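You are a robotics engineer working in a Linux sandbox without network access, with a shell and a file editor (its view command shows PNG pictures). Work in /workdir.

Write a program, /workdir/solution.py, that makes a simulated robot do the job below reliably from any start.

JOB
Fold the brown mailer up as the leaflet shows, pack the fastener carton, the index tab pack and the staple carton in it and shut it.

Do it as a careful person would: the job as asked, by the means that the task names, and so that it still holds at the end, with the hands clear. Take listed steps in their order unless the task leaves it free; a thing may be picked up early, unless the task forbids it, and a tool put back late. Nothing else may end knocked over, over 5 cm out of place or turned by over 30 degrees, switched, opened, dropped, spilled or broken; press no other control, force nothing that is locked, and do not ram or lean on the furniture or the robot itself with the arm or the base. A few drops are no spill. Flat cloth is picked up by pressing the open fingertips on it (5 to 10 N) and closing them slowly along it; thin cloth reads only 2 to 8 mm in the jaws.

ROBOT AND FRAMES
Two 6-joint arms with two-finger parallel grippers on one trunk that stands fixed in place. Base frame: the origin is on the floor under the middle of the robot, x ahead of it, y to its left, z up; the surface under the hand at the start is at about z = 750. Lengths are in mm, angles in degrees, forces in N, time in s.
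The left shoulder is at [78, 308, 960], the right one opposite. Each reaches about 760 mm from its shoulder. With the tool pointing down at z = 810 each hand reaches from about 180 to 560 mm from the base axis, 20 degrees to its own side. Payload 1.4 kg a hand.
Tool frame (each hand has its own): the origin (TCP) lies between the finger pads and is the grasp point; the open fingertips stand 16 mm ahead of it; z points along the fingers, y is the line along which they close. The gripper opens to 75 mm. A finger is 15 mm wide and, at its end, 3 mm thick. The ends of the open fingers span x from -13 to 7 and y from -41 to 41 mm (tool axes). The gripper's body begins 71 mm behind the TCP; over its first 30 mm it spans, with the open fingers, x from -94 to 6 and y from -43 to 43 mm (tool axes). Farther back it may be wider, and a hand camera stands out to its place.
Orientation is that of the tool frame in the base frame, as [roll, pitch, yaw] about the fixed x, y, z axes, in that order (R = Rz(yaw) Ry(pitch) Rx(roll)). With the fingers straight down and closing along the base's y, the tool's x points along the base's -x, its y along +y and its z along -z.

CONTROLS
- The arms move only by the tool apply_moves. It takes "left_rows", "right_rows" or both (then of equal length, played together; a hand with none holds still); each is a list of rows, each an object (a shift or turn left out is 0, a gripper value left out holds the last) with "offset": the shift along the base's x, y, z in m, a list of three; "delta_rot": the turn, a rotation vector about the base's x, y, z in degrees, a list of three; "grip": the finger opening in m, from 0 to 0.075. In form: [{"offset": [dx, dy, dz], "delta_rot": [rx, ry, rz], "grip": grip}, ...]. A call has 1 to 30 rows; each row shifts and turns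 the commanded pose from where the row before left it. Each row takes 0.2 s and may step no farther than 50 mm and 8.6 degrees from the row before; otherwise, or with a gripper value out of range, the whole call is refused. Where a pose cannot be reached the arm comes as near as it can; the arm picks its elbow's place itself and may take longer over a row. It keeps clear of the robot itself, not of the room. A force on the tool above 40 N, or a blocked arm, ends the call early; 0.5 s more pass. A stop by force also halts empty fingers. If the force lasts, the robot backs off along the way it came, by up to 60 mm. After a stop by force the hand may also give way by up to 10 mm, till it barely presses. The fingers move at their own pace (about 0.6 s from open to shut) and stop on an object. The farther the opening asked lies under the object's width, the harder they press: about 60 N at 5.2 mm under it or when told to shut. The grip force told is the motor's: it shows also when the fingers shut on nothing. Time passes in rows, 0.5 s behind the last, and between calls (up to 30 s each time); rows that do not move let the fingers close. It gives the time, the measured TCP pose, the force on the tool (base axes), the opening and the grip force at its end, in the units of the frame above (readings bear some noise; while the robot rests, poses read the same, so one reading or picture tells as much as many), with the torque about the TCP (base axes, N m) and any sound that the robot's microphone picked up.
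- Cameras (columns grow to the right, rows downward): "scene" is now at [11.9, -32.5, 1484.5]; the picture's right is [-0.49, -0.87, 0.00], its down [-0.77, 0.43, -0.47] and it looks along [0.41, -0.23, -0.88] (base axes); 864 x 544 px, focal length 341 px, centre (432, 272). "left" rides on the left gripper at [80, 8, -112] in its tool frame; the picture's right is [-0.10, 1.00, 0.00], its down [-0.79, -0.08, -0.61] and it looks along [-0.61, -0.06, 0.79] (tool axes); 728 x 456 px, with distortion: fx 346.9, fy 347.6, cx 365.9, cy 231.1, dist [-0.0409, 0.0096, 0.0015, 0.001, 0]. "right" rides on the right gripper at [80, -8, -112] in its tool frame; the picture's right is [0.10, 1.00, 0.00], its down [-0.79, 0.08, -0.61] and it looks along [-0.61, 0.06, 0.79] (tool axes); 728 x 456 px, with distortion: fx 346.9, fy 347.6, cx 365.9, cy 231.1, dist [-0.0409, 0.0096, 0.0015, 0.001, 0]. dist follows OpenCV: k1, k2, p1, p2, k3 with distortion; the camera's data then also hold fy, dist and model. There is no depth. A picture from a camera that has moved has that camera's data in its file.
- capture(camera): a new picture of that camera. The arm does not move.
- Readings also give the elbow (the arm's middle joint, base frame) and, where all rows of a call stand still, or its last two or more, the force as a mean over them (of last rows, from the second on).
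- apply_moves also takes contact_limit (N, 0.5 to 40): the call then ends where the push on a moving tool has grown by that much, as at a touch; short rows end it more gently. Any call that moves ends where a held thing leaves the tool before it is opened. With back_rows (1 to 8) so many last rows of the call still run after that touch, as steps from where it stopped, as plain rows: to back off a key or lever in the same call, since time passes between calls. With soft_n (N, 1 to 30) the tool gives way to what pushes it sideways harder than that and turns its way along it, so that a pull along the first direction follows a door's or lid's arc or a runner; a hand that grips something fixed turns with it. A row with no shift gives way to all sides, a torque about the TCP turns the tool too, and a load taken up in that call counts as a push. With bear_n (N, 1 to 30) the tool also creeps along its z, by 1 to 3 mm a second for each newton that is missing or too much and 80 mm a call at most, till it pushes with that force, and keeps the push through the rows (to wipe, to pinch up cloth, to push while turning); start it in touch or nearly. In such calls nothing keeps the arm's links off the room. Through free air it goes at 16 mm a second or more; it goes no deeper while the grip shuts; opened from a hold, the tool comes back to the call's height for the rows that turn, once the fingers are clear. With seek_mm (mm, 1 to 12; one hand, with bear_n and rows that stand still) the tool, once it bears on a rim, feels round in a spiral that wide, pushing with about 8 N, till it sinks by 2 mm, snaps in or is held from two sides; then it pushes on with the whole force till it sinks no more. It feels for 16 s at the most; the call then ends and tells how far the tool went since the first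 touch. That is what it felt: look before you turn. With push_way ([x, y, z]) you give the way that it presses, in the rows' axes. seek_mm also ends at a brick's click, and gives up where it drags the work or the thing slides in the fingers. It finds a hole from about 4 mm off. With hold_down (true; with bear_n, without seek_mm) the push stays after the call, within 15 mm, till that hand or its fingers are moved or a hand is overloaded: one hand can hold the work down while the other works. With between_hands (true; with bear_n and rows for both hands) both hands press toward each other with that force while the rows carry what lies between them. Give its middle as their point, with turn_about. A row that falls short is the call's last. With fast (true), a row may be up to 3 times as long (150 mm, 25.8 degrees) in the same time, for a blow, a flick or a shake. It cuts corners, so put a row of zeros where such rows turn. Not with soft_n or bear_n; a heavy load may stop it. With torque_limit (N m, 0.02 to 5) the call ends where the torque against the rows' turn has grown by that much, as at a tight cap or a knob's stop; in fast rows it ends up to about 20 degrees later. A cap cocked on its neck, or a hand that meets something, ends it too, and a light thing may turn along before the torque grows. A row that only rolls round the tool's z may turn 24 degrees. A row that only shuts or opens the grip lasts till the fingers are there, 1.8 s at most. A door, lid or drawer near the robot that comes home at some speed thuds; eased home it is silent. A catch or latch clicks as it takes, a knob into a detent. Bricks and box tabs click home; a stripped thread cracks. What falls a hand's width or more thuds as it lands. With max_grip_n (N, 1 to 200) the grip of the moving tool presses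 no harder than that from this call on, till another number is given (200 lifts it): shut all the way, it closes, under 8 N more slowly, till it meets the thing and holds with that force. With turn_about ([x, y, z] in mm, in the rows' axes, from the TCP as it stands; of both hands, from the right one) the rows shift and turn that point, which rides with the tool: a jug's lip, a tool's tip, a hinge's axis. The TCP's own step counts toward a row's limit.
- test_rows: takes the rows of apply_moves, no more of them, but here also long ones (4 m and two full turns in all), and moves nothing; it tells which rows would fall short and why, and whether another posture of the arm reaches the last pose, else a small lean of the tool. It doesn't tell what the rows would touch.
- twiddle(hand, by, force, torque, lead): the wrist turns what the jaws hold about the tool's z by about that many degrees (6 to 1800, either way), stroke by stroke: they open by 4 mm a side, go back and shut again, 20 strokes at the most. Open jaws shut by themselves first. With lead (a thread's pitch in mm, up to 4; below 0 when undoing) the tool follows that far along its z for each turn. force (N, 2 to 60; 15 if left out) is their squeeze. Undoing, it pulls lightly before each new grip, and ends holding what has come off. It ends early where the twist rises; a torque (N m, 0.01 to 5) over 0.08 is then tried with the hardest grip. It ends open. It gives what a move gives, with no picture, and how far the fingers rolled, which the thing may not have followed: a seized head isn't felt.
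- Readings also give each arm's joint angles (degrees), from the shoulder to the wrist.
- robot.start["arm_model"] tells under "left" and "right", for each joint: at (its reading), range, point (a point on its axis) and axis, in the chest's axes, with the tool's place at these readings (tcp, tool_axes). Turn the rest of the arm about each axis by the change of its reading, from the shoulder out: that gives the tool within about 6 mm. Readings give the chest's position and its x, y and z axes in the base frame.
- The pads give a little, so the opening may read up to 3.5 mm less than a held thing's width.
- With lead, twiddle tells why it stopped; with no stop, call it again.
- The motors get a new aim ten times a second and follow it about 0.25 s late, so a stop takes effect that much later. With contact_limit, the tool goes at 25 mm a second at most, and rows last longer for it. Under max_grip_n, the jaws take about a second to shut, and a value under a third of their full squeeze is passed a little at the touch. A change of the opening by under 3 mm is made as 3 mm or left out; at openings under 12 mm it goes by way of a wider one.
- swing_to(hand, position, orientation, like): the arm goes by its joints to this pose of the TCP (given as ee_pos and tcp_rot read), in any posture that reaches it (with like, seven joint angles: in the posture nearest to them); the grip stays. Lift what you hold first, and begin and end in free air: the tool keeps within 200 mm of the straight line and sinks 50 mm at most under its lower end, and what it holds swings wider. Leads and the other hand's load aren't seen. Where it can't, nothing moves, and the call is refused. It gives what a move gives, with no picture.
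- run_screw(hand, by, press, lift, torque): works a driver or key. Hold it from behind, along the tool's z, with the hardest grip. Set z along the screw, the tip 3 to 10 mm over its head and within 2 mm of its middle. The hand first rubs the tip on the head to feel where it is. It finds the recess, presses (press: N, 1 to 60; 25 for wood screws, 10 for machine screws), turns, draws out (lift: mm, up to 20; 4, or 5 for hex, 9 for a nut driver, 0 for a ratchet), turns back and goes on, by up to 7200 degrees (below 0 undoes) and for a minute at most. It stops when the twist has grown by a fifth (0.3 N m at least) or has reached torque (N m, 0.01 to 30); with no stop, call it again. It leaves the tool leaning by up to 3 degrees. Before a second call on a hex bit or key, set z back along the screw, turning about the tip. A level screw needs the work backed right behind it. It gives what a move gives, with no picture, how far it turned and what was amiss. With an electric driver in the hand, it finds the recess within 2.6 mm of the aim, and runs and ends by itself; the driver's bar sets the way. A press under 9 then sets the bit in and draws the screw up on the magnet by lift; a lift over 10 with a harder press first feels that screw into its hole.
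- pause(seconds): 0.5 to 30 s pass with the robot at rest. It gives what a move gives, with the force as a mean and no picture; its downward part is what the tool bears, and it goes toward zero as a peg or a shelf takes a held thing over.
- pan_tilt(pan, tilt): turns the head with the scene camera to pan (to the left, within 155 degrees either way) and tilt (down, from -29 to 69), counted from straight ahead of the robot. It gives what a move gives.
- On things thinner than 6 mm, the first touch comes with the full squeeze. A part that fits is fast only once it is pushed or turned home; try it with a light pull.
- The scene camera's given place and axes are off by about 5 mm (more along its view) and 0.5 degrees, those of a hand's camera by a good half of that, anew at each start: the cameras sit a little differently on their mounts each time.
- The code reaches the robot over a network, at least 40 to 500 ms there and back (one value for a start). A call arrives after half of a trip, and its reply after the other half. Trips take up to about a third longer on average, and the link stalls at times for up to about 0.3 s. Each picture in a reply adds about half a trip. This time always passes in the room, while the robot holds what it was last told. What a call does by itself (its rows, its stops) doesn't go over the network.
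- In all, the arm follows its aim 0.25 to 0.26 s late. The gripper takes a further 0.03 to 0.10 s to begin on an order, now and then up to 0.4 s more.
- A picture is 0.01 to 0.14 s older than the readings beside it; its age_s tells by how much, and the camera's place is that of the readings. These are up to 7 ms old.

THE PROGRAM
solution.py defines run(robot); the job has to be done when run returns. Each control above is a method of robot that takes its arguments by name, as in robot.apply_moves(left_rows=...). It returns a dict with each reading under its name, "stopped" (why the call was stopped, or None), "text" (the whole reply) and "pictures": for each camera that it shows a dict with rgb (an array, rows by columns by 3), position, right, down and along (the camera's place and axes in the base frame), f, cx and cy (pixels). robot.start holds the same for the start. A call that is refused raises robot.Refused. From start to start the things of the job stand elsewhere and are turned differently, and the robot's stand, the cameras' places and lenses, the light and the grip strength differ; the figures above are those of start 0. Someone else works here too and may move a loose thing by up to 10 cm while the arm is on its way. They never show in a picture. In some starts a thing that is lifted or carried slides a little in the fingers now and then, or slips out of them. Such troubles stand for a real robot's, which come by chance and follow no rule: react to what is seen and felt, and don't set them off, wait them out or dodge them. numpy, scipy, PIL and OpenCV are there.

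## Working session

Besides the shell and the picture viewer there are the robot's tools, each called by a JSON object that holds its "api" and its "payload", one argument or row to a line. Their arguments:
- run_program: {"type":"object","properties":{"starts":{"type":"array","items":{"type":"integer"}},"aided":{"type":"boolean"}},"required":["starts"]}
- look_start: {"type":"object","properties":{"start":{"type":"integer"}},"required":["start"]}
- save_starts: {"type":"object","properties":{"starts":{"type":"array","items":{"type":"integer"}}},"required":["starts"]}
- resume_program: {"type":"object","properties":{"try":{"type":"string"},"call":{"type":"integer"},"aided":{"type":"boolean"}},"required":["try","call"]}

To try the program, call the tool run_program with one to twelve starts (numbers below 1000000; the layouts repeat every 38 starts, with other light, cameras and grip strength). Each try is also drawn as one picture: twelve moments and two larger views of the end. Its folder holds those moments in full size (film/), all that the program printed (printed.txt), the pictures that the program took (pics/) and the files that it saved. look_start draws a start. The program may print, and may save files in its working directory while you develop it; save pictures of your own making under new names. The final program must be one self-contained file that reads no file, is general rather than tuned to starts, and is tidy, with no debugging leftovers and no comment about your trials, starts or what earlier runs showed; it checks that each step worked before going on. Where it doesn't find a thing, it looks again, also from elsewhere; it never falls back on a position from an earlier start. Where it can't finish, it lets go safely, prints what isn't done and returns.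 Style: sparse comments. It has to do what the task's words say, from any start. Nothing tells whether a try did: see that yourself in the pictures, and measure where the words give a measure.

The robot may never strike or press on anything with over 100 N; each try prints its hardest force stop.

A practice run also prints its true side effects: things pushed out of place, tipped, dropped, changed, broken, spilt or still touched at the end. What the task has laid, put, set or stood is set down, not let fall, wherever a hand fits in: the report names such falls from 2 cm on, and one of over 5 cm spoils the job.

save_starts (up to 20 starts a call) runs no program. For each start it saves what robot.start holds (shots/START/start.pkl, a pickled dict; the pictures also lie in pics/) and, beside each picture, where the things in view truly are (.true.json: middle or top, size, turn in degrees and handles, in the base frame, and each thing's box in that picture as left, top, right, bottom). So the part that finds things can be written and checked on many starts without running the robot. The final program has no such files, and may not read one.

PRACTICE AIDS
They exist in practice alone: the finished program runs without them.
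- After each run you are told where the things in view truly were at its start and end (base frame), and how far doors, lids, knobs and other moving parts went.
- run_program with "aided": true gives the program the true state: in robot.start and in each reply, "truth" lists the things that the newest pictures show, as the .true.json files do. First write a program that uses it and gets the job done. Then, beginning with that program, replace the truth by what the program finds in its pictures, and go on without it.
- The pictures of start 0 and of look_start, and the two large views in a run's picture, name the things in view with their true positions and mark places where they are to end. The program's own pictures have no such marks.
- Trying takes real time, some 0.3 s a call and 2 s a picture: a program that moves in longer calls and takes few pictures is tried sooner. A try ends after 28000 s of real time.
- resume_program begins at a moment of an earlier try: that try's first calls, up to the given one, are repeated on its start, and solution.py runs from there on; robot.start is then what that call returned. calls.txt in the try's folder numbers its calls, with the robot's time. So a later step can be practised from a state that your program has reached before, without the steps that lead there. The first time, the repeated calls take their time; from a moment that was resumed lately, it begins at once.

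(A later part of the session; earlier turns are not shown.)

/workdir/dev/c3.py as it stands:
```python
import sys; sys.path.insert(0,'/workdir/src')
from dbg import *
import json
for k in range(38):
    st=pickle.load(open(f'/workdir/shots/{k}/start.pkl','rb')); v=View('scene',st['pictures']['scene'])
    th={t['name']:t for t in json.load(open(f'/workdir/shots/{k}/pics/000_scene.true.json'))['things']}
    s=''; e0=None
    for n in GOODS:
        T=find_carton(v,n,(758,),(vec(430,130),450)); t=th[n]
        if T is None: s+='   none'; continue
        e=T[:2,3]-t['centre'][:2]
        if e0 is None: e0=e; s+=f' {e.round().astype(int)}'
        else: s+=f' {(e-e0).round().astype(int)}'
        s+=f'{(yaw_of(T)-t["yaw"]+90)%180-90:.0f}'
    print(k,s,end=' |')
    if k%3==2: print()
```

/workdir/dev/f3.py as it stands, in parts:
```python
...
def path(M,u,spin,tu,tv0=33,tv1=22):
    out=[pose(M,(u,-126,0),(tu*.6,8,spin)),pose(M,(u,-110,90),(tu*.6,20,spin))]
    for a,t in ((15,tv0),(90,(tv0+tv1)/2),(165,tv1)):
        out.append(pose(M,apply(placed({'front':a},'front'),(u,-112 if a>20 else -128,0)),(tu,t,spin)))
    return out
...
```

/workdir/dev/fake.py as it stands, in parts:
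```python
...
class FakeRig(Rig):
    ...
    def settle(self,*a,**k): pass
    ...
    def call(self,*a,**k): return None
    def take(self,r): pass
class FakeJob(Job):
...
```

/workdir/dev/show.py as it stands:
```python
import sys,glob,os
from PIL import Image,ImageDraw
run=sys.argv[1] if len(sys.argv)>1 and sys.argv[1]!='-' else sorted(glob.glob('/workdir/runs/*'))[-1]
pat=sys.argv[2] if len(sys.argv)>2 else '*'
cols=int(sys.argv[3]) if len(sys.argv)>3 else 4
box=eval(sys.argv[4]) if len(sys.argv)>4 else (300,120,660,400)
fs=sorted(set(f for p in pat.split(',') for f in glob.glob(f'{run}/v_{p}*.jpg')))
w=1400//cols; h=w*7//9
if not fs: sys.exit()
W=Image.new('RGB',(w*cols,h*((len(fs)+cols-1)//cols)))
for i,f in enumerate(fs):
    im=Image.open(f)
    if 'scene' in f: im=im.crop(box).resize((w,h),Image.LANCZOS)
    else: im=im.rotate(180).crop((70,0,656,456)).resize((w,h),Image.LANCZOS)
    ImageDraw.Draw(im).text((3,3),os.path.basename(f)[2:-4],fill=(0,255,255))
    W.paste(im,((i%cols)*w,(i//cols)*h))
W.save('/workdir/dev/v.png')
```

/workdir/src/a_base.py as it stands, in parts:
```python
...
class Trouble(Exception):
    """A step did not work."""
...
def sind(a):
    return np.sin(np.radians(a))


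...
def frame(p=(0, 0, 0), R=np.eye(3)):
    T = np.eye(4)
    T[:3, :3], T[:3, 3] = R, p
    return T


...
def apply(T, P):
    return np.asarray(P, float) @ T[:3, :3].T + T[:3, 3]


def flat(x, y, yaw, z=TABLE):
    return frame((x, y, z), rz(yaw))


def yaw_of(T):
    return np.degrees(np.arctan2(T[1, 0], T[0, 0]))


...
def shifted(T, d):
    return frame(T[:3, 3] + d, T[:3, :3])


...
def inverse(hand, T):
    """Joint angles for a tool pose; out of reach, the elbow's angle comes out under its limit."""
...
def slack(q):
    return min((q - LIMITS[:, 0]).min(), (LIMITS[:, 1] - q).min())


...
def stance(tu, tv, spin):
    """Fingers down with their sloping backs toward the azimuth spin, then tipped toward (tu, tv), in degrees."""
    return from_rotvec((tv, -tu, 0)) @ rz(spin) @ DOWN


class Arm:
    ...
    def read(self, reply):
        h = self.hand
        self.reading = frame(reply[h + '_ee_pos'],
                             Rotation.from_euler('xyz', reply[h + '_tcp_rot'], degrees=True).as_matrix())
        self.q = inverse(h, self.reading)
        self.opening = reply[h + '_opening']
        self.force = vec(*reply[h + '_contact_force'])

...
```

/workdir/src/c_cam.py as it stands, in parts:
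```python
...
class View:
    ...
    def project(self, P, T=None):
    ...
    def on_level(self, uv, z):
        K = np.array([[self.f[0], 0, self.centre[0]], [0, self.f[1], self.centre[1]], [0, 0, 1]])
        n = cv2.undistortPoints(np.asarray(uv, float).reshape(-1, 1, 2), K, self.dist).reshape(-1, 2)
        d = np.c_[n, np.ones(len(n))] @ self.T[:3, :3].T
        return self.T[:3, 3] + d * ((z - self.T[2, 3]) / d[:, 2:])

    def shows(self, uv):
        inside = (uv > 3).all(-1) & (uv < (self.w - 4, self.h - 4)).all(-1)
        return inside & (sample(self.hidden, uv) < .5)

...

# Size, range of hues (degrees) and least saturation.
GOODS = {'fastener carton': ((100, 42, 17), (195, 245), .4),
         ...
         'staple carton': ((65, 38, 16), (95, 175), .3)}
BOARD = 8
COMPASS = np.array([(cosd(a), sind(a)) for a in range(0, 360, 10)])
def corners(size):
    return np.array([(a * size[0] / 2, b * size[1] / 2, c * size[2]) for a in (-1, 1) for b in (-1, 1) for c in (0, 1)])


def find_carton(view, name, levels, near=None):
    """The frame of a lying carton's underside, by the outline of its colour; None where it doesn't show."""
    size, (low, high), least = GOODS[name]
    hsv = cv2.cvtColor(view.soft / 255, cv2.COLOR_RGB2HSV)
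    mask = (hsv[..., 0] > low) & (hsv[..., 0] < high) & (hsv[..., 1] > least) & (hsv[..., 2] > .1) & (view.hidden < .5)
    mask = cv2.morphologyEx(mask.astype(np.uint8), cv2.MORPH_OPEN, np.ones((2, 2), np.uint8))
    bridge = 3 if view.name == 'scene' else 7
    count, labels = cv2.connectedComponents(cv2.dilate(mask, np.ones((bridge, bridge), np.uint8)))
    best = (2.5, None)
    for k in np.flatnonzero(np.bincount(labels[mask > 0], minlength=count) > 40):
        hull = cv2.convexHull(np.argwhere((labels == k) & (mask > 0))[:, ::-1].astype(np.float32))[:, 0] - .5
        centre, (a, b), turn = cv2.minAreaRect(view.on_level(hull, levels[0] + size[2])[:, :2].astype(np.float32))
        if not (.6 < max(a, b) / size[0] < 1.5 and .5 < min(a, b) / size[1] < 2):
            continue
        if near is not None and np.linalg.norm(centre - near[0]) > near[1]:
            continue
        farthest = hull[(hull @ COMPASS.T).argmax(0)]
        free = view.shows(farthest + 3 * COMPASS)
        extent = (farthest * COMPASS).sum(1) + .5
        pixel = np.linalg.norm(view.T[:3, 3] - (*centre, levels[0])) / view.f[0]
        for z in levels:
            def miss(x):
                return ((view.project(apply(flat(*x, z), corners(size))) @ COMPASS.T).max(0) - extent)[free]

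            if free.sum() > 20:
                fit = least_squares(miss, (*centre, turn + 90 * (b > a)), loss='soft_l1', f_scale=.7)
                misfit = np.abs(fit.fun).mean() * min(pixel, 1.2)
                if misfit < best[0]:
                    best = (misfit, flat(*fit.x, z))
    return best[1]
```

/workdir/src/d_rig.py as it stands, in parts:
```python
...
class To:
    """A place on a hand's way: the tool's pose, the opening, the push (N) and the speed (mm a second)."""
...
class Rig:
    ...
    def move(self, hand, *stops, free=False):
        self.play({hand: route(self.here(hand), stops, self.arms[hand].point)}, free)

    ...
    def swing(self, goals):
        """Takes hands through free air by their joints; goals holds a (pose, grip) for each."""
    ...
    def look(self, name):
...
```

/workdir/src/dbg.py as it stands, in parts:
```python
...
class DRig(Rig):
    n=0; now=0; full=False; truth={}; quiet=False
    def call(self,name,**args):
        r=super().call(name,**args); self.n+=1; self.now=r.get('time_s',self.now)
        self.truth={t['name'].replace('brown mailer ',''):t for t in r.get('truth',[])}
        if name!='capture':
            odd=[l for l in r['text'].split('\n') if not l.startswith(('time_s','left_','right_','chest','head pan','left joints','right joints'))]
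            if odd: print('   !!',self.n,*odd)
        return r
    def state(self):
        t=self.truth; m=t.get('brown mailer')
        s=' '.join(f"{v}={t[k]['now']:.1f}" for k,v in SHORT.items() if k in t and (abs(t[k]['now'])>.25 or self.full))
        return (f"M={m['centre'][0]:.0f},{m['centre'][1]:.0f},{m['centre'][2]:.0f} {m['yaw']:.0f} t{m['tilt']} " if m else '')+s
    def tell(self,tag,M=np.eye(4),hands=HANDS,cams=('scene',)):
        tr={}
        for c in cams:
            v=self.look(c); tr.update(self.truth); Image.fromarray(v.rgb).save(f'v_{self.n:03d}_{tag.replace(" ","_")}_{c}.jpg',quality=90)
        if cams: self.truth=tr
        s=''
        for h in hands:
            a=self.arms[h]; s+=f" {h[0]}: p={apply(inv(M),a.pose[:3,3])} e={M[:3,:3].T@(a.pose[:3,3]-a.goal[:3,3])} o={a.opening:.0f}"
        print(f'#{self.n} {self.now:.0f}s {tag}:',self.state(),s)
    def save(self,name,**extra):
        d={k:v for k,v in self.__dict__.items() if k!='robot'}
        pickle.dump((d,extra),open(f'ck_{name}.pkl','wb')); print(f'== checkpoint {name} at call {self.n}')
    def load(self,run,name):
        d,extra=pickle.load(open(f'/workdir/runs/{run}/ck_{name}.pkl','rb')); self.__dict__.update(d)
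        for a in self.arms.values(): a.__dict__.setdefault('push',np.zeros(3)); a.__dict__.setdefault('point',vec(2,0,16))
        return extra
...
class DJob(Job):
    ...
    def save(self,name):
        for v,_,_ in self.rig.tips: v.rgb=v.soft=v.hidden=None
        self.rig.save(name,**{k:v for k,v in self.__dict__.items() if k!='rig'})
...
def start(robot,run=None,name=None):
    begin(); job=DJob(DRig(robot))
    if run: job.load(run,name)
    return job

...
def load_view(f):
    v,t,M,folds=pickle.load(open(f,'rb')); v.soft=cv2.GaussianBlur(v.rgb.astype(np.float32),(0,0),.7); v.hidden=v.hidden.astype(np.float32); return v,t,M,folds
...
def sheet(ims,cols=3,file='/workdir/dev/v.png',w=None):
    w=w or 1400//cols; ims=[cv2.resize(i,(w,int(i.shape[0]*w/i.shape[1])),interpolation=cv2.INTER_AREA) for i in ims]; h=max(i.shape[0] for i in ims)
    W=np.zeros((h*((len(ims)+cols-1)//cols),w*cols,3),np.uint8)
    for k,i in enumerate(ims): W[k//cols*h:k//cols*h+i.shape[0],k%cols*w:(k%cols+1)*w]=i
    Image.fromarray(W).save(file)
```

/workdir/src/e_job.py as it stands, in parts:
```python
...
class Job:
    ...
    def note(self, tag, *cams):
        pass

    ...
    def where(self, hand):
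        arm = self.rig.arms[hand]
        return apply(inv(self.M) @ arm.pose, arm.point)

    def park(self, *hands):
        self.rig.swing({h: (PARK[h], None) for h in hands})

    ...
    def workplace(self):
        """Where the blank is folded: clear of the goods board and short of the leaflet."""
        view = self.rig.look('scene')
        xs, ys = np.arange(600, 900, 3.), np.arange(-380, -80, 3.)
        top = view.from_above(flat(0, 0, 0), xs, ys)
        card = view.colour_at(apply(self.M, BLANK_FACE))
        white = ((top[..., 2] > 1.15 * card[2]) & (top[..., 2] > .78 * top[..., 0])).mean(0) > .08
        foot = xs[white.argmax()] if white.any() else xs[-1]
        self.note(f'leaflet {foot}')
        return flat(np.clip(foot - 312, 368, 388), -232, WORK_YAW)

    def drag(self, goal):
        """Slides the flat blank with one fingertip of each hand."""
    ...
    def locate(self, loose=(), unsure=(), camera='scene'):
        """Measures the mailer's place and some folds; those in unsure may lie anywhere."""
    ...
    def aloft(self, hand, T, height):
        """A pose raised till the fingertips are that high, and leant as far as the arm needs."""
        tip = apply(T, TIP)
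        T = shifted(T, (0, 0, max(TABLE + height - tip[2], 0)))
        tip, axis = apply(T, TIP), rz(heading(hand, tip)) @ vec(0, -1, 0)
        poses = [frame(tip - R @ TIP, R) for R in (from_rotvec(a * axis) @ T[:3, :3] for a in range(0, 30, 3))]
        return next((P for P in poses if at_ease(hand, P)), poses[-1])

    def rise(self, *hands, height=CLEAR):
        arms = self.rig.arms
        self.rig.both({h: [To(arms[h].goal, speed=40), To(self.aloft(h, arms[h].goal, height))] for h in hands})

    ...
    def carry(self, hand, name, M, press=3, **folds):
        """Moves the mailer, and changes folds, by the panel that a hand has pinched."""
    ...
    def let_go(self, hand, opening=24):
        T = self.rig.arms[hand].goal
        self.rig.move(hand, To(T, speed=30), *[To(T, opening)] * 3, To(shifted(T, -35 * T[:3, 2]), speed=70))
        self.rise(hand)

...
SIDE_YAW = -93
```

View /workdir/dev/v.png

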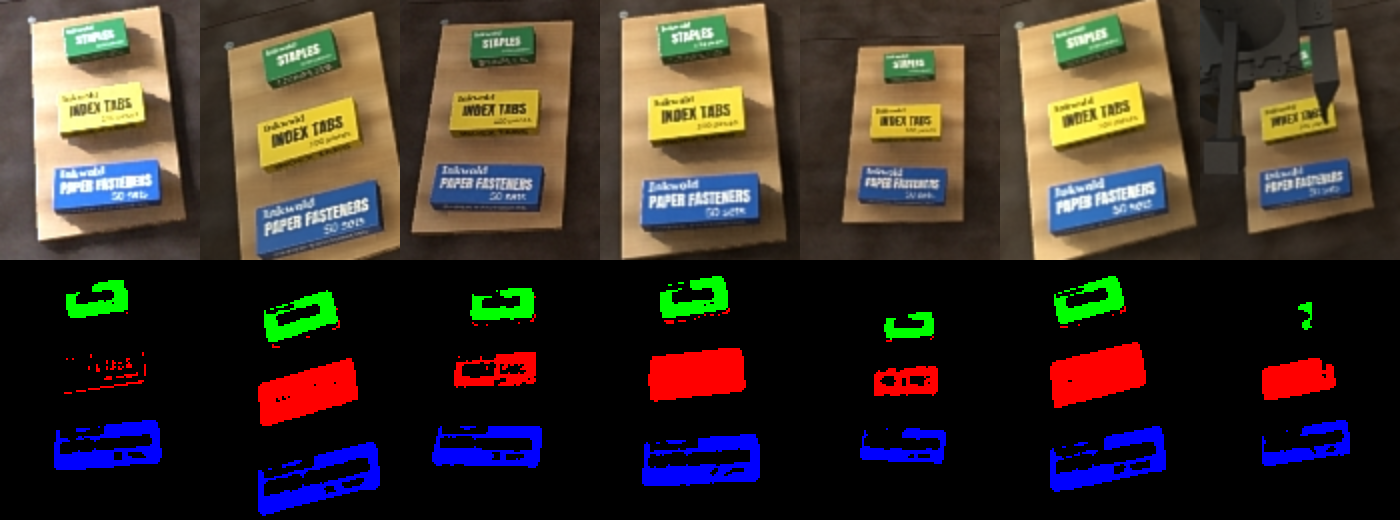

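```bash
cd /workdir; python - <<'E'
p='src/c_cam.py'; s=open(p).read()
a=s.index("# Size, range of hues"); b=s.index("BOARD = 8")
s=s[:a]+'''# Each carton's size, and sums of red, green and blue that are positive for its colour.
GOODS = {'fastener carton': ((100, 42, 17), [(-.5, -.5, .76), (0, -1, .9)]),
         'index tab pack': ((85, 45, 16), [(-1.5, 2.23, -1), (1, -.88, 0)]),
         'staple carton': ((65, 38, 16), [(-1, .86, 0), (0, .93, -1)])}
'''+s[b:]
a=s.index("    size, (low, high), least"); b=s.index("    mask = cv2.morph")
s=s[:a]+'''    size, tests = GOODS[name]
    mask = (view.soft @ np.transpose(tests) > 2).all(-1) & (view.hidden < .5)
'''+s[b:]
s=s.replace("best = (2.5, None)","best = (4.5, None)").replace("if not (.6 < max(a, b) / size[0] < 1.5 and .5 < min(a, b) / size[1] < 2):","if not (.7 < max(a, b) / size[0] < 1.5 and .6 < min(a, b) / size[1] < 2):")
s=s.replace(" * min(pixel, 1.2)"," * pixel")
open(p,'w').write(s)
E
python dev/c3.py
```

```text
0  [-6 -5]-2 [-1  0]-1 [-1  0]-3 |1  [-7  0]-2 [ 0 -1]0 [-1 -1]-2 |2  [4 7]-2 [1 1]-0   none |
3  [11  2]-3 [1 1]-2 [3 0]-1 |4  [11 -3]-1 [ 2 -1]0 [5 1]-3 |5    none [ 0 -5]-1   none |
6  [-13  -5]-5 [-1 -1]-3 [-3 -1]-7 |7  [-4  0]-3 [ 0 -1]-1 [-1 -1]-1 |8  [9 6]-2 [4 0]-3 [5 0]-6 |
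9  [ 1 -5]-2   none [0 0]-6 |10  [13 -1]-2 [1 0]-1 [ 2 -1]-2 |11    none   none   none |
12  [ 7 -1]-2 [0 0]-0 [ 1 -1]-2 |13  [-5 14]-0 [1 1]-1 [3 0]-2 |14  [6 3]-3 [2 0]-1 [ 4 -1]0 |
15  [6 1]-0 [0 0]-0   none |16  [-1 -9]-1 [-2 -1]-4   none |17  [ 2 -6]-2 [-1  0]-0 [ 0 -1]1 |
18  [0 5]-2 [1 0]-1 [3 1]-6 |19  [ 1 -1]-2 [ 0 -1]-2 [ 1 -2]-5 |20  [-1 -8]3 [1 1]-1 [0 2]-4 |
21  [ 4 -8]-0 [0 0]-3   none |22  [-8  7]-1 [1 1]-1 [2 1]-4 |23  [-5 -8]-2 [-2 -1]-3 [-3 -1]-7 |
24  [0 3]-2 [1 0]-0 [1 0]-1 |25  [ 0 -1]-0 [0 0]-1   none |26  [4 0]-4 [0 0]-1 [0 1]-2 |
27  [-3 -4]1 [-1  0]-1 [-3  1]-2 |28  [8 3]-3 [0 0]-1 [1 0]-6 |29  [2 2]-3 [ 1 -1]-0 [2 0]-1 |
30  [4 1]-4 [-2  0]-4   none |31  [-8 -3]-4 [-1  0]1   none |32  [1 2]-1 [0 0]-1 [0 0]-4 |
33  [7 8]-2 [ 0 -1]-4 [-1 -1]-8 |34  [-1  4]-3 [2 0]-3 [ 3 -1]-3 |35    none   none   none |
36  [-1 -3]-3 [0 0]-1 [0 0]-4 |37  [-13   1]-0 [-1  1]-2 [-1  0]-3 |
```

```bash
cd /workdir; python - <<'E'
p='src/e_job.py'; s=open(p).read()
b=s.index("\n\nWORK_YAW")
s=s[:b]+'''
    def find_goods(self, name):
        for pan in (-15, 15, 40):
            self.rig.take(self.rig.call('pan_tilt', pan=pan, tilt=60))
            C = find_carton(self.rig.look('scene'), name, (TABLE + BOARD,), (vec(430, 100), 420))
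            if C is not None:
                break
        if pan != -15:
            self.rig.take(self.rig.call('pan_tilt', pan=-15, tilt=60))
        if C is None:
            raise Trouble(f'the {name} is nowhere to be seen')
        return C

    def pick(self, name):
        """Takes a carton across its width with the left hand; gives the tool's pose in the carton's frame."""
        rig, arm = self.rig, self.rig.arms['left']
        width = GOODS[name][0][1]
        arm.point = TIP

        def grasps(C):
            for side in range(0, 17, 2):
                for turn in (0, 180):
                    G = C @ frame(R=rz(turn))
                    R = stance(CARTON_LEAN, side * np.sign(G[0, 1]), 0)
                    T = G @ frame(vec(-9, 0, 2.5 + sind(side) * (width / 2 + 6)) - R @ TIP, R)
                    q = inverse('left', shifted(T, (0, 0, 20)))
                    if slack(q) > 8 and q[2] > 40:
                        return T
            raise Trouble(f'the {name} is out of reach')

        C = self.find_goods(name)
        for _ in range(3):
            rig.swing({'left': (self.aloft('left', grasps(C), 85), width + 20)})
            seen = find_carton(rig.look('left'), name, (TABLE + BOARD, TABLE), (C[:2, 3], 150))
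            self.note(f'carton {C[:3, 3]} {yaw_of(C):.1f}' + ('' if seen is None else f' {seen[:3, 3]} {yaw_of(seen):.1f}'), 'left')
            if seen is None:
                raise Trouble(f'the {name} is not where it was seen')
            moved, C = np.linalg.norm(seen[:2, 3] - C[:2, 3]), seen
            if moved < 25:
                break
        T = grasps(C)
        rig.move('left', To(shifted(T, (0, 0, 24)), width + 18))
        rig.settle('left')
        rig.move('left', To(T, speed=40))
        rig.settle('left')
        rig.squeeze = 12
        rig.move('left', *[To(T, 0, speed=300)] * 7)
        self.note('gripped', 'left')
        R = stance(CARTON_LEAN, 0, 0)
        grasp = frame(vec(-9, 0, apply(arm.pose, TIP)[2] - C[2, 3]) - R @ TIP, R)
        rig.move('left', To(shifted(T, (0, 0, 15)), speed=40))
        self.rise('left', height=110)
        return grasp

    def pack(self, name, level):
        rig, arm = self.rig, self.rig.arms['left']
        width = GOODS[name][0][1]
        grasp = self.pick(name)
        self.locate()
        T = self.M @ frame((0, 0, level)) @ grasp
        rig.swing({'left': (shifted(T, (0, 0, 105 - level)), None)})
        rig.settle('left')
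        self.note('over', 'left')
        rig.move('left', To(shifted(T, (0, 0, 12)), speed=70))
        rig.settle('left')
        rig.move('left', To(T, speed=20), To(T, push=(0, 0, -3), speed=20))
        self.note('down', 'scene')
        rig.move('left', To(T, speed=20), *[To(T, width + 9, speed=300)] * 4, To(shifted(T, (0, 0, 25)), speed=50))
        rig.squeeze = 200
        self.rise('left')
        self.note('packed', 'left')
'''+s[b:]+"CARTON_LEAN = 20\n"
open(p,'w').write(s)
E
cat > dev/f1.py <<'E'
from fake import *
import e_job
F={'front':91,'back':89,**{f'{a} {b}':90 for a in ('left','right') for b in ('front ear','back ear','outer','top','inner')}}
for X,Y,C in ((400,-105,(621,193)),(400,-105,(290,140)),(410,-115,(340,295)),(390,-95,(610,90)),(400,-105,(560,290))):
    print('==',X,Y,C); j=FakeJob(X,-93,Y); j.folds=dict(F); j.panels=C[0]==621
    j.find_goods=lambda n: flat(*C,-87,758); e_job.find_carton=lambda *a: flat(*C,-87,758); j.rig.look=lambda c: None
    j.pack('index tab pack',2.7); j.note('end')
    T=[r for t,f,r in j.shots if t=='gripped'][0]['left'][0]; print(T[:3,2].round(2),inverse('left',T).round())
E
cd dev; python f1.py
```

```text
== 400 -105 (621, 193)
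  gripped: lJ=5j3
  over: lJ=5j3
  down: lJ=8j3
[ 0.2 -0.3 -0.9] [  9.  69.  43.  54.  73. -76.]
== 400 -105 (290, 140)
  over: lJ=7j3
  down: lJ=9j3
[ 0.  -0.3 -0.9] [ 31.  15. 139.  15.  73. -55.]
== 410 -115 (340, 295)
  over: lJ=0j3
  down: lJ=2j3
  packed: lJ=9j3
[ 0.  -0.3 -0.9] [ -4.  20. 131.  29.  70. -91.]
== 390 -95 (610, 90)
  gripped: lJ=7j3
  over: lJ=8j3
[ 0.2 -0.3 -0.9] [ 21.  67.  47.  45.  78. -64.]
== 400 -105 (560, 290)
  over: lJ=7j3
  down: lJ=9j3
[ 0.  -0.3 -0.9] [ -2.  62.  55.  62.  70. -89.]
```

```bash
cd /workdir; cat > solution.py <<'E'
import sys; sys.path.insert(0,'/workdir/src')
from dbg import *
def run(robot):
    job=start(robot,'047_start38','right'); rig=job.rig; job.forces=True
    job.let_go('left',20); job.park('left')
    job.carry('right','right outer',flat(380,-100,SIDE_YAW))
    job.let_go('right',20); job.park('right')
    job.locate(('lid',))
    level=CARD
    for name in GOODS:
        job.pack(name,level); level+=GOODS[name][0][2]
        print({k:(t['centre'],t['yaw'],t['tilt']) for k,t in rig.truth.items() if k in GOODS})
    job.park('left'); job.locate(('lid',))
    job.save('packed')
E
```

```text
(no output)
```

{"api": "resume_program", "payload": {
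  "try": "047_start38",
  "call": 294,
  "aided": true
}}

```text
start 38: the program crashed; ended at 685 s after 13 calls; force stops 0; side effects: none; picture: runs/048_start38/film.png
truly, at the start (base frame, mm): brown mailer middle [455.0, -299.0, 751.0], turned -12.0 degrees; fastener carton middle [379.0, 147.0, 766.0], turned -94.0 degrees; brown mailer inside top [456.0, -295.0, 753.0], turned -12.0 degrees; index tab pack middle [464.0, 147.0, 766.0], turned -90.0 degrees; staple carton middle [549.0, 147.0, 766.0], turned -87.0 degrees; brown mailer left outer wall middle [330.0, -272.0, 751.0], turned to -0.0 degrees (shut 90.0, open 0.0); brown mailer left wall top middle [293.0, -264.0, 751.0], turned to -0.0 degrees (shut 90.0, open 0.0); brown mailer left back ear middle [362.0, -186.0, 751.0], turned to 0.0 degrees (shut 90.0, open 0.0); brown mailer left inner wall middle [257.0, -255.0, 751.0], turned to -0.0 degrees (shut 90.0, open 0.0); brown mailer left front ear middle [323.0, -363.0, 751.0], turned to -0.0 degrees (shut 90.0, open 0.0); brown mailer left lid wing middle [390.0, -98.0, 751.0], turned to 0.0 degrees (shut 90.0, open 0.0); brown mailer back wall middle [475.0, -209.0, 751.0], turned to -0.0 degrees (shut 90.0, open 0.0); brown mailer front wall middle [435.0, -389.0, 751.0], turned to 0.0 degrees (shut 90.0, open 0.0); brown mailer lid middle [495.0, -121.0, 751.0], turned to 0.0 degrees (shut 90.0, open 0.0); brown mailer right back ear middle [588.0, -236.0, 751.0], turned to 0.0 degrees (shut 90.0, open 0.0); brown mailer right outer wall middle [580.0, -327.0, 751.0], turned to -0.0 degrees (shut 90.0, open 0.0)
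truly, at the end (base frame, mm): brown mailer middle [383.0, -96.0, 751.0], turned -93.0 degrees; fastener carton middle [379.0, 147.0, 766.0], turned -94.0 degrees; brown mailer inside top [387.0, -96.0, 753.0], turned -93.0 degrees; index tab pack middle [464.0, 147.0, 766.0], turned -90.0 degrees; staple carton middle [549.0, 147.0, 766.0], turned -87.0 degrees; goods board middle [464.0, 147.0, 754.0], turned -90.0 degrees; brown mailer left lid wing middle [449.0, 8.0, 876.0], turned to 0.1 degrees (shut 90.0, open 0.0); brown mailer left wall top middle [388.0, -6.0, 821.0], turned to 89.2 degrees (shut 90.0, open 0.0); brown mailer left outer wall middle [389.0, -2.0, 786.0], turned to 89.6 degrees (shut 90.0, open 0.0); brown mailer left inner wall middle [388.0, -9.0, 787.0], turned to 90.2 degrees (shut 90.0, open 0.0); stationery drawer middle [414.0, 150.0, 637.0], slid to 0.0 (shut 0.0, open 270.0); brown mailer lid middle [443.0, -99.0, 876.0], turned to -0.8 degrees (shut 90.0, open 0.0); brown mailer front wall middle [326.0, -92.0, 786.0], turned to 90.7 degrees (shut 90.0, open 0.0); brown mailer back wall middle [441.0, -99.0, 786.0], turned to 89.3 degrees (shut 90.0, open 0.0); brown mailer tuck flap middle [445.0, -99.0, 963.0], turned to 0.2 degrees (shut 90.0, open 0.0); brown mailer right lid wing middle [437.0, -207.0, 876.0], turned to 0.0 degrees (shut 90.0, open 0.0)
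truly, parts that move: brown mailer left outer wall turns from 90 (shut) to 0 (open) degrees: -0 at the start, -1.6 to 90.4 on the way, 89.6 at the end; brown mailer left wall top turns from 90 (shut) to 0 (open) degrees: -0 at the start, -0.2 to 98 on the way, 89.2 at the end; brown mailer left back ear turns from 90 (shut) to 0 (open) degrees: 0 at the start, 0 to 94.5 on the way, 89.5 at the end; brown mailer left inner wall turns from 90 (shut) to 0 (open) degrees: -0 at the start, -0.1 to 105.7 on the way, 90.2 at the end; brown mailer left front ear turns from 90 (shut) to 0 (open) degrees: -0 at the start, -0 to 93.6 on the way, 89.5 at the end; brown mailer left lid wing turns from 90 (shut) to 0 (open) degrees: 0 at the start, 0 to 0.1 on the way, 0.1 at the end; brown mailer back wall turns from 90 (shut) to 0 (open) degrees: -0 at the start, -0 to 89.3 on the way, 89.3 at the end; brown mailer front wall turns from 90 (shut) to 0 (open) degrees: 0 at the start, 0 to 91.4 on the way, 90.7 at the end
Traceback (most recent call last):
  File "solution.py", line 11, in run
    job.pack(name,level); level+=GOODS[name][0][2]
    ~~~~~~~~^^^^^^^^^^^^
  File "/workdir/src/e_job.py", line 548, in pack
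    grasp = self.pick(name)
  File "/workdir/src/e_job.py", line 527, in pick
    raise Trouble(f'the {name} is not where it was seen')
a_base.Trouble: the fastener carton is not where it was seen
```

```bash
cd /workdir; sed -i "s/for k,v in SHORT.items() if k in t and (abs(t\[k\]\['now'\])>.25 or self.full))/for k,v in SHORT.items() if k in t and (min(abs(t[k]['now']),abs(t[k]['now']-90))>1.5 or self.full or (k in self.watch)))/; s/n=0; now=0; full=False/n=0; now=0; watch=(); full=False/" src/dbg.py; W=330 dev/o 60 | sed -E 's/ (F|B|lfe|rfe|lbe|rbe|lo|ro|lt|rt|li|ri)=(89|90)\.[0-9]//g'
```

```text
#302 675s located [374.5 -99.1] -94.4 lid=0.1(2/3) [337 485]: M=383,-96,751 -93 t0 L=-0.8 
#307 684s carton [376.  141.5 758. ] 85.1: M=383,-96,751 -93 t0 L=-0.8  L[-248.9  -15.5   83.5]o62 F[-0.6 -0.1  0.9]
  File "solution.py", line 11, in run
  File "/workdir/src/e_job.py", line 548, in pack
  File "/workdir/src/e_job.py", line 527, in pick
a_base.Trouble: the fastener carton is not where it was seen
```

```bash
cd /workdir; cat > dev/c5.py <<'E'
import sys; sys.path.insert(0,'/workdir/src')
from dbg import *
import glob
v,t,M,f=load_view(sorted(glob.glob(sys.argv[1]))[0]); m=np.zeros_like(v.rgb)
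for i,(n,(size,tests)) in enumerate(GOODS.items()): m[...,[2,0,1][i]]=255*((v.soft@np.transpose(tests)>2).all(-1)&(v.hidden<.5))
m[v.hidden>.5]=60
sheet([v.rgb,m],2)
for n in GOODS:
    T=find_carton(v,n,(758,750)); print(n,None if T is None else (T[:3,3],yaw_of(T)),t.get(n,{}).get('centre'))
E
python dev/c5.py 'runs/048*/v_*carton_left.pkl'
```

```text
fastener carton None [379.0, 147.0, 766.0]
index tab pack None [464.0, 147.0, 766.0]
staple carton None [549.0, 147.0, 766.0]
```

View /workdir/dev/v.png

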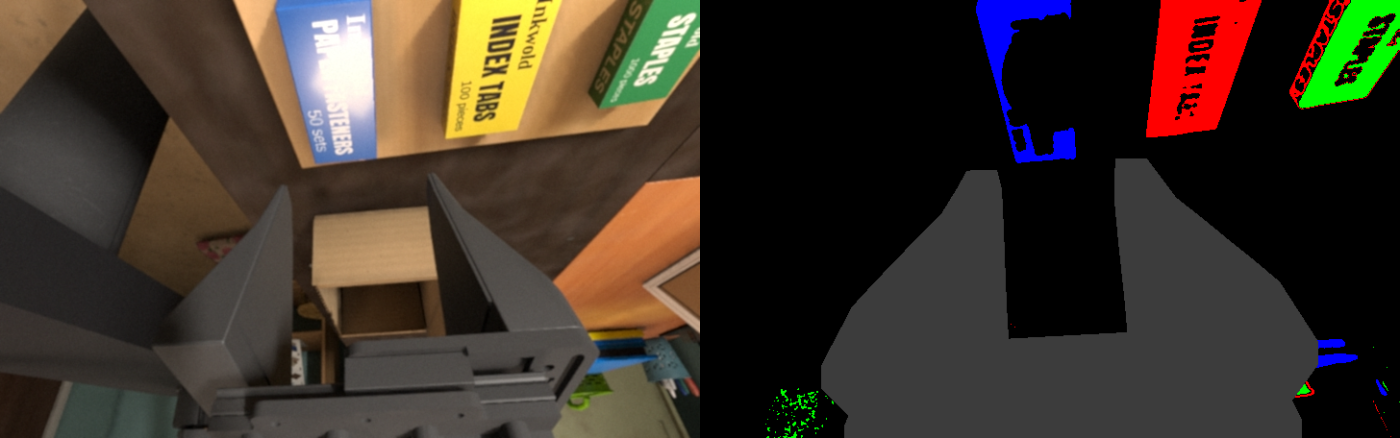

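```bash
cd /workdir; python - <<'E'
p='src/e_job.py'; s=open(p).read()
s=s.replace("""            rig.swing({'left': (self.aloft('left', grasps(C), 85), width + 20)})
""","""            rig.swing({'left': (self.aloft('left', grasps(C) @ frame((18, 0, -100)), 95), 75)})
""")
s=s.replace("""        rig.move('left', To(shifted(T, (0, 0, 24)), width + 18))
""","""        rig.move('left', To(shifted(T, (0, 0, 26)), width + 18))
""")
open(p,'w').write(s)
p='src/c_cam.py'; s=open(p).read()
s=s.replace("""                return ((view.project(apply(flat(*x, z), corners(size))) @ COMPASS.T).max(0) - extent)[free]
""","""                r = ((view.project(apply(flat(*x, z), corners(size))) @ COMPASS.T).max(0) - extent)[free]
                return np.where(r > 0, r / 2, r)
""")
open(p,'w').write(s)
E
cat > dev/o2 <<'E'
#!/bin/bash
W=${W:-330} /workdir/dev/o ${1:-60} | sed -E 's/ (F|B|lfe|rfe|lbe|rbe|lo|ro|lt|rt|li|ri)=(89|90)\.[0-9]//g'
E
chmod +x dev/o2
```

```text
(no output)
```

{"api": "resume_program", "payload": {
  "try": "047_start38",
  "call": 294,
  "aided": true
}}

```text
start 38: the program crashed; ended at 688 s after 16 calls; force stops 0; side effects: none; picture: runs/049_start38/film.png
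truly, at the start (base frame, mm): brown mailer middle [455.0, -299.0, 751.0], turned -12.0 degrees; fastener carton middle [379.0, 147.0, 766.0], turned -94.0 degrees; brown mailer inside top [456.0, -295.0, 753.0], turned -12.0 degrees; index tab pack middle [464.0, 147.0, 766.0], turned -90.0 degrees; staple carton middle [549.0, 147.0, 766.0], turned -87.0 degrees; brown mailer left outer wall middle [330.0, -272.0, 751.0], turned to -0.0 degrees (shut 90.0, open 0.0); brown mailer left wall top middle [293.0, -264.0, 751.0], turned to -0.0 degrees (shut 90.0, open 0.0); brown mailer left back ear middle [362.0, -186.0, 751.0], turned to 0.0 degrees (shut 90.0, open 0.0); brown mailer left inner wall middle [257.0, -255.0, 751.0], turned to -0.0 degrees (shut 90.0, open 0.0); brown mailer left front ear middle [323.0, -363.0, 751.0], turned to -0.0 degrees (shut 90.0, open 0.0); brown mailer left lid wing middle [390.0, -98.0, 751.0], turned to 0.0 degrees (shut 90.0, open 0.0); brown mailer back wall middle [475.0, -209.0, 751.0], turned to -0.0 degrees (shut 90.0, open 0.0); brown mailer front wall middle [435.0, -389.0, 751.0], turned to 0.0 degrees (shut 90.0, open 0.0); brown mailer lid middle [495.0, -121.0, 751.0], turned to 0.0 degrees (shut 90.0, open 0.0); brown mailer right back ear middle [588.0, -236.0, 751.0], turned to 0.0 degrees (shut 90.0, open 0.0); brown mailer right outer wall middle [580.0, -327.0, 751.0], turned to -0.0 degrees (shut 90.0, open 0.0)
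truly, at the end (base frame, mm): brown mailer middle [383.0, -96.0, 751.0], turned -93.0 degrees; fastener carton middle [379.0, 147.0, 766.0], turned -94.0 degrees; brown mailer inside top [387.0, -96.0, 753.0], turned -93.0 degrees; index tab pack middle [464.0, 147.0, 766.0], turned -90.0 degrees; staple carton middle [549.0, 147.0, 766.0], turned -87.0 degrees; goods board middle [464.0, 147.0, 754.0], turned -90.0 degrees; brown mailer left lid wing middle [448.0, 9.0, 876.0], turned to 0.1 degrees (shut 90.0, open 0.0); brown mailer left wall top middle [387.0, -6.0, 821.0], turned to 89.2 degrees (shut 90.0, open 0.0); brown mailer left outer wall middle [388.0, -2.0, 786.0], turned to 89.6 degrees (shut 90.0, open 0.0); brown mailer left inner wall middle [387.0, -9.0, 787.0], turned to 90.2 degrees (shut 90.0, open 0.0); stationery drawer middle [414.0, 150.0, 637.0], slid to 0.0 (shut 0.0, open 270.0); brown mailer lid middle [443.0, -99.0, 876.0], turned to -0.8 degrees (shut 90.0, open 0.0); brown mailer front wall middle [326.0, -93.0, 786.0], turned to 90.7 degrees (shut 90.0, open 0.0); brown mailer back wall middle [441.0, -99.0, 786.0], turned to 89.3 degrees (shut 90.0, open 0.0); brown mailer tuck flap middle [445.0, -99.0, 963.0], turned to 0.2 degrees (shut 90.0, open 0.0); brown mailer right lid wing middle [437.0, -206.0, 876.0], turned to 0.0 degrees (shut 90.0, open 0.0)
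truly, parts that move: brown mailer left outer wall turns from 90 (shut) to 0 (open) degrees: -0 at the start, -0 to 89.7 on the way, 89.6 at the end; brown mailer left wall top turns from 90 (shut) to 0 (open) degrees: -0 at the start, -0 to 90.4 on the way, 89.2 at the end; brown mailer left back ear turns from 90 (shut) to 0 (open) degrees: 0 at the start, 0 to 0 on the way, 0 at the end; brown mailer left inner wall turns from 90 (shut) to 0 (open) degrees: -0 at the start, -0 to 90.2 on the way, 90.2 at the end; brown mailer left front ear turns from 90 (shut) to 0 (open) degrees: -0 at the start, -0 to 89.5 on the way, 89.5 at the end; brown mailer left lid wing turns from 90 (shut) to 0 (open) degrees: 0 at the start, 0 to 0.1 on the way, 0.1 at the end; brown mailer back wall turns from 90 (shut) to 0 (open) degrees: -0 at the start, -0 to 89.3 on the way, 89.3 at the end; brown mailer front wall turns from 90 (shut) to 0 (open) degrees: 0 at the start, 0 to 90.7 on the way, 90.7 at the end
Traceback (most recent call last):
  File "solution.py", line 11, in run
    job.pack(name,level); level+=GOODS[name][0][2]
    ~~~~~~~~^^^^^^^^^^^^
  File "/workdir/src/e_job.py", line 548, in pack
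    grasp = self.pick(name)
  File "/workdir/src/e_job.py", line 527, in pick
    raise Trouble(f'the {name} is not where it was seen')
a_base.Trouble: the fastener carton is not where it was seen
```

```bash
cd /workdir; dev/o2; python dev/show.py - '*left' 4
```

```text
#302 675s located [374.4 -98.9] -93.9 lid=0.2(1/3) [338 483]: M=383,-96,751 -93 t0  
#307 684s carton [375.4 141.5 758. ] 85.1 [362.2 108.6 750. ] 86.3: M=383,-96,751 -93 t0   L[-300.3  -10.9   97.4]o75 F[-0.1  0.7  1.9]
#310 687s carton [362.2 108.6 750. ] 86.3: M=383,-96,751 -93 t0   L[-266.7  -25.1   93.6]o75 F[-0.7  3.7 -0.3]
  File "solution.py", line 11, in run
  File "/workdir/src/e_job.py", line 548, in pack
  File "/workdir/src/e_job.py", line 527, in pick
a_base.Trouble: the fastener carton is not where it was seen
```

```bash
cd /workdir; python dev/c5.py 'runs/049*/v_*carton_left.pkl'
```

```text
fastener carton (array([366.9, 138.9, 750. ]), np.float64(85.68006871525834)) [379.0, 147.0, 766.0]
index tab pack (array([454.4, 138. , 750. ]), np.float64(89.03354339100322)) [464.0, 147.0, 766.0]
staple carton (array([540.9, 136.4, 750. ]), np.float64(94.5265432373726)) [549.0, 147.0, 766.0]
```

View /workdir/dev/v.png

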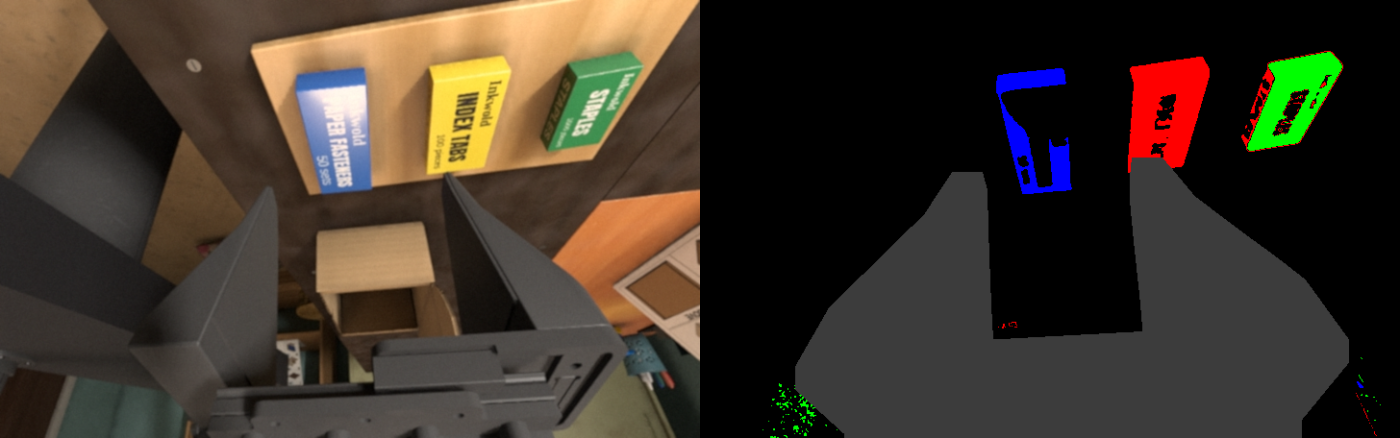

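```bash
cd /workdir; python - <<'E'
p='src/c_cam.py'; s=open(p).read()
a=s.index("def find_carton")
s=s[:a]+'''def find_carton(view, name, level, near, within):
    """The frame of a lying carton's underside, by the outline of its colour; None where it doesn't show."""
    size, tests = GOODS[name]
    mask = (view.soft @ np.transpose(tests) > 2).all(-1) & (view.hidden < .5)
    mask = cv2.morphologyEx(mask.astype(np.uint8), cv2.MORPH_OPEN, np.ones((2, 2), np.uint8))
    glare = (view.soft[..., 2] > 140) & (view.soft[..., 2] > .88 * view.soft[..., 0])
    best = (4.5, None)
    for joined in (mask, mask | glare):
        labels = cv2.connectedComponents(cv2.dilate(joined, np.ones((3, 3), np.uint8)))[1] * mask
        for k in 1 + np.flatnonzero(np.bincount(labels.ravel())[1:] > 40):
            hull = cv2.convexHull(np.argwhere(labels == k)[:, ::-1].astype(np.float32))[:, 0] - .5
            centre, (a, b), turn = cv2.minAreaRect(view.on_level(hull, level + size[2])[:, :2].astype(np.float32))
            farthest = hull[(hull @ COMPASS.T).argmax(0)]
            free = view.shows(farthest + 3 * COMPASS)
            if not (.7 < max(a, b) / size[0] < 1.6 and .6 < min(a, b) / size[1] < 2 and free.sum() > 20
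                    and np.linalg.norm(np.subtract(centre, near)) < within):
                continue

            def miss(x):
                r = (view.project(apply(flat(*x, level), corners(size))) @ COMPASS.T).max(0) - (farthest * COMPASS).sum(1) - .5
                return np.where(r > 0, r / 2, r)[free]

            fit = least_squares(miss, (*centre, turn + 90 * (b > a)), loss='soft_l1', f_scale=.7)
            misfit = np.abs(fit.fun).mean() * np.linalg.norm(view.T[:3, 3] - (*centre, level)) / view.f[0]
            if misfit < best[0]:
                best = (misfit, flat(*fit.x, level))
    return best[1]
'''
open(p,'w').write(s)
p='src/e_job.py'; s=open(p).read()
s=s.replace("name, (TABLE + BOARD,), (vec(430, 100), 420))","name, TABLE + BOARD, (430, 100), 420)").replace("name, (TABLE + BOARD, TABLE), (C[:2, 3], 150))","name, TABLE + BOARD, C[:2, 3], 150)")
s=s.replace("""        rig.move('left', To(T, speed=40))
        rig.settle('left')
""","""        rig.move('left', To(T, speed=40), To(shifted(T, (0, 0, -BOARD)), speed=15))
        sunk = apply(T, TIP)[2] - apply(arm.pose, TIP)[2]
        self.note(f'sunk {sunk:.1f}')
        if sunk < -4:
            raise Trouble(f'a finger has come down on the {name}')
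        if sunk > 5.5:
            C, T = shifted(C, (0, 0, -BOARD)), shifted(T, (0, 0, -BOARD))
        rig.move('left', To(T, speed=20))
""")
open(p,'w').write(s)
E
sed -i 's/find_carton(v,n,(758,750))/find_carton(v,n,758,(430,100),420)/' dev/c5.py; sed -i 's/find_carton(v,n,(758,),(vec(430,130),450))/find_carton(v,n,758,(430,100),420)/' dev/c3.py;  python dev/c5.py 'runs/049*/v_*carton_left.pkl';python dev/c5.py 'runs/048*/v_*carton_left.pkl'; python dev/c3.py | grep -o '[0-9]* [^|]*none[^|]*' | tr '\n' ';'
```

```text
fastener carton (array([367.9, 144.3, 758. ]), np.float64(85.3030786302619)) [379.0, 147.0, 766.0]
index tab pack (array([452.3, 143.5, 758. ]), np.float64(90.99531313902799)) [464.0, 147.0, 766.0]
staple carton (array([535.6, 142.2, 758. ]), np.float64(98.45669997526778)) [549.0, 147.0, 766.0]
fastener carton None [379.0, 147.0, 766.0]
index tab pack None [464.0, 147.0, 766.0]
staple carton None [549.0, 147.0, 766.0]
5  [ 0 -5]-2 [-1  0]-1   none ;11  [-3  1]-1   none   none ;16  [-2 -9]-1 [-1  0]-2   none ;25  [-1 -1]-0 [1 0]-1   none ;30  [4 1]-1 [-2  1]-4   none ;31  [-8 -4]-2 [-2  1]1   none ;35  [-4 -1]-2   none   none ;
```

{"api": "resume_program", "payload": {
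  "try": "047_start38",
  "call": 294,
  "aided": true
}}

```text
start 38: the program crashed; ended at 730 s after 43 calls; force stops 0; side effects: none; picture: runs/050_start38/film.png
truly, at the start (base frame, mm): brown mailer middle [455.0, -299.0, 751.0], turned -12.0 degrees; fastener carton middle [379.0, 147.0, 766.0], turned -94.0 degrees; brown mailer inside top [456.0, -295.0, 753.0], turned -12.0 degrees; index tab pack middle [464.0, 147.0, 766.0], turned -90.0 degrees; staple carton middle [549.0, 147.0, 766.0], turned -87.0 degrees; brown mailer left outer wall middle [330.0, -272.0, 751.0], turned to -0.0 degrees (shut 90.0, open 0.0); brown mailer left wall top middle [293.0, -264.0, 751.0], turned to -0.0 degrees (shut 90.0, open 0.0); brown mailer left back ear middle [362.0, -186.0, 751.0], turned to 0.0 degrees (shut 90.0, open 0.0); brown mailer left inner wall middle [257.0, -255.0, 751.0], turned to -0.0 degrees (shut 90.0, open 0.0); brown mailer left front ear middle [323.0, -363.0, 751.0], turned to -0.0 degrees (shut 90.0, open 0.0); brown mailer left lid wing middle [390.0, -98.0, 751.0], turned to 0.0 degrees (shut 90.0, open 0.0); brown mailer back wall middle [475.0, -209.0, 751.0], turned to -0.0 degrees (shut 90.0, open 0.0); brown mailer front wall middle [435.0, -389.0, 751.0], turned to 0.0 degrees (shut 90.0, open 0.0); brown mailer lid middle [495.0, -121.0, 751.0], turned to 0.0 degrees (shut 90.0, open 0.0); brown mailer right back ear middle [588.0, -236.0, 751.0], turned to 0.0 degrees (shut 90.0, open 0.0); brown mailer right outer wall middle [580.0, -327.0, 751.0], turned to -0.0 degrees (shut 90.0, open 0.0)
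truly, at the end (base frame, mm): brown mailer middle [387.0, -96.0, 751.0], turned -93.0 degrees; fastener carton middle [385.0, -100.0, 761.0], turned -93.0 degrees; brown mailer inside top [391.0, -97.0, 753.0], turned -93.0 degrees; index tab pack middle [464.0, 147.0, 766.0], turned -90.0 degrees; brown mailer lid middle [447.0, -100.0, 876.0], turned to -1.0 degrees (shut 90.0, open 0.0); brown mailer left wall top middle [392.0, -6.0, 821.0], turned to 88.9 degrees (shut 90.0, open 0.0); brown mailer front wall middle [329.0, -93.0, 786.0], turned to 90.6 degrees (shut 90.0, open 0.0); brown mailer back wall middle [444.0, -100.0, 786.0], turned to 89.2 degrees (shut 90.0, open 0.0); brown mailer right wall top middle [381.0, -186.0, 821.0], turned to 89.1 degrees (shut 90.0, open 0.0); brown mailer tuck flap middle [450.0, -100.0, 963.0], turned to -0.4 degrees (shut 90.0, open 0.0); brown mailer left inner wall middle [391.0, -10.0, 787.0], turned to 90.5 degrees (shut 90.0, open 0.0); brown mailer left lid wing middle [453.0, 8.0, 876.0], turned to 0.1 degrees (shut 90.0, open 0.0); brown mailer left outer wall middle [392.0, -3.0, 786.0], turned to 89.6 degrees (shut 90.0, open 0.0); brown mailer right inner wall middle [382.0, -183.0, 787.0], turned to 90.3 degrees (shut 90.0, open 0.0); brown mailer right lid wing middle [441.0, -207.0, 876.0], turned to 0.0 degrees (shut 90.0, open 0.0); brown mailer right outer wall middle [381.0, -190.0, 786.0], turned to 89.6 degrees (shut 90.0, open 0.0)
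truly, parts that move: brown mailer left outer wall turns from 90 (shut) to 0 (open) degrees: -0 at the start, -0 to 89.7 on the way, 89.6 at the end; brown mailer left wall top turns from 90 (shut) to 0 (open) degrees: -0 at the start, -0 to 90.4 on the way, 88.9 at the end; brown mailer left back ear turns from 90 (shut) to 0 (open) degrees: 0 at the start, 0 to 0 on the way, 0 at the end; brown mailer left inner wall turns from 90 (shut) to 0 (open) degrees: -0 at the start, -0 to 90.5 on the way, 90.5 at the end; brown mailer left front ear turns from 90 (shut) to 0 (open) degrees: -0 at the start, -0 to 89.5 on the way, 89.5 at the end; brown mailer left lid wing turns from 90 (shut) to 0 (open) degrees: 0 at the start, 0 to 0.1 on the way, 0.1 at the end; brown mailer back wall turns from 90 (shut) to 0 (open) degrees: -0 at the start, -0 to 89.3 on the way, 89.2 at the end; brown mailer front wall turns from 90 (shut) to 0 (open) degrees: 0 at the start, 0 to 90.8 on the way, 90.6 at the end
Traceback (most recent call last):
  File "solution.py", line 11, in run
    job.pack(name,level); level+=GOODS[name][0][2]
    ~~~~~~~~^^^^^^^^^^^^
  File "/workdir/src/e_job.py", line 554, in pack
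    grasp = self.pick(name)
  File "/workdir/src/e_job.py", line 521, in pick
    C = self.find_goods(name)
  File "/workdir/src/e_job.py", line 501, in find_goods
    raise Trouble(f'the {name} is nowhere to be seen')
a_base.Trouble: the index tab pack is nowhere to be seen
```

```bash
cd /workdir; dev/o2; python dev/show.py - '*gripped*left,*packed*left' 3
```

```text
#302 675s located [374.2 -99. ] -94.0 lid=0.1(1/3) [336 483]: M=383,-96,751 -93 t0  
#307 684s carton [375.4 141.5 758. ] 85.1 [367.7 144.6 758. ] 85.0: M=383,-96,751 -93 t0   L[-300.2  -11.5   97.8]o75 F[-0.6 -0.   1.1]
#311 691s sunk 3.9: M=383,-96,751 -93 t0   L[-251.4  -22.8    6.6]o60 F[0.1 1.1 5.1]
#314 696s gripped: M=383,-96,751 -93 t0   L[-251.8  -23.4   11.5]o41 F[-0.8  0.2  0.8]
#317 700s located [374.1 -99. ] -94.1  [336 483]: M=383,-96,751 -93 t0   L[-250.8  -21.1  109.5]o41 F[-0.5  1.1 -2.8]
#322 708s over: M=385,-95,751 -94 t0   L[-10.2  -1.3 107. ]o41 F[-4.8 -4.3 -1.1]
   !! 323 the left forearm leant on something, up to 9 N
#327 716s down: M=387,-96,751 -93 t0 B=88.2 L=-6.5  L[-6.6 -0.1  7.2]o41 F[-0.5  0.3  2.7]
#330 721s packed: M=387,-96,751 -93 t0   L[ -3.4   3.2 102.9]o51 F[ 0.1  0.3 -2.2]
{'fastener carton': ([385.0, -100.0, 761.0], -93.0, 0)}
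  File "/workdir/src/e_job.py", line 554, in pack
  File "/workdir/src/e_job.py", line 521, in pick
  File "/workdir/src/e_job.py", line 501, in find_goods
a_base.Trouble: the index tab pack is nowhere to be seen
```

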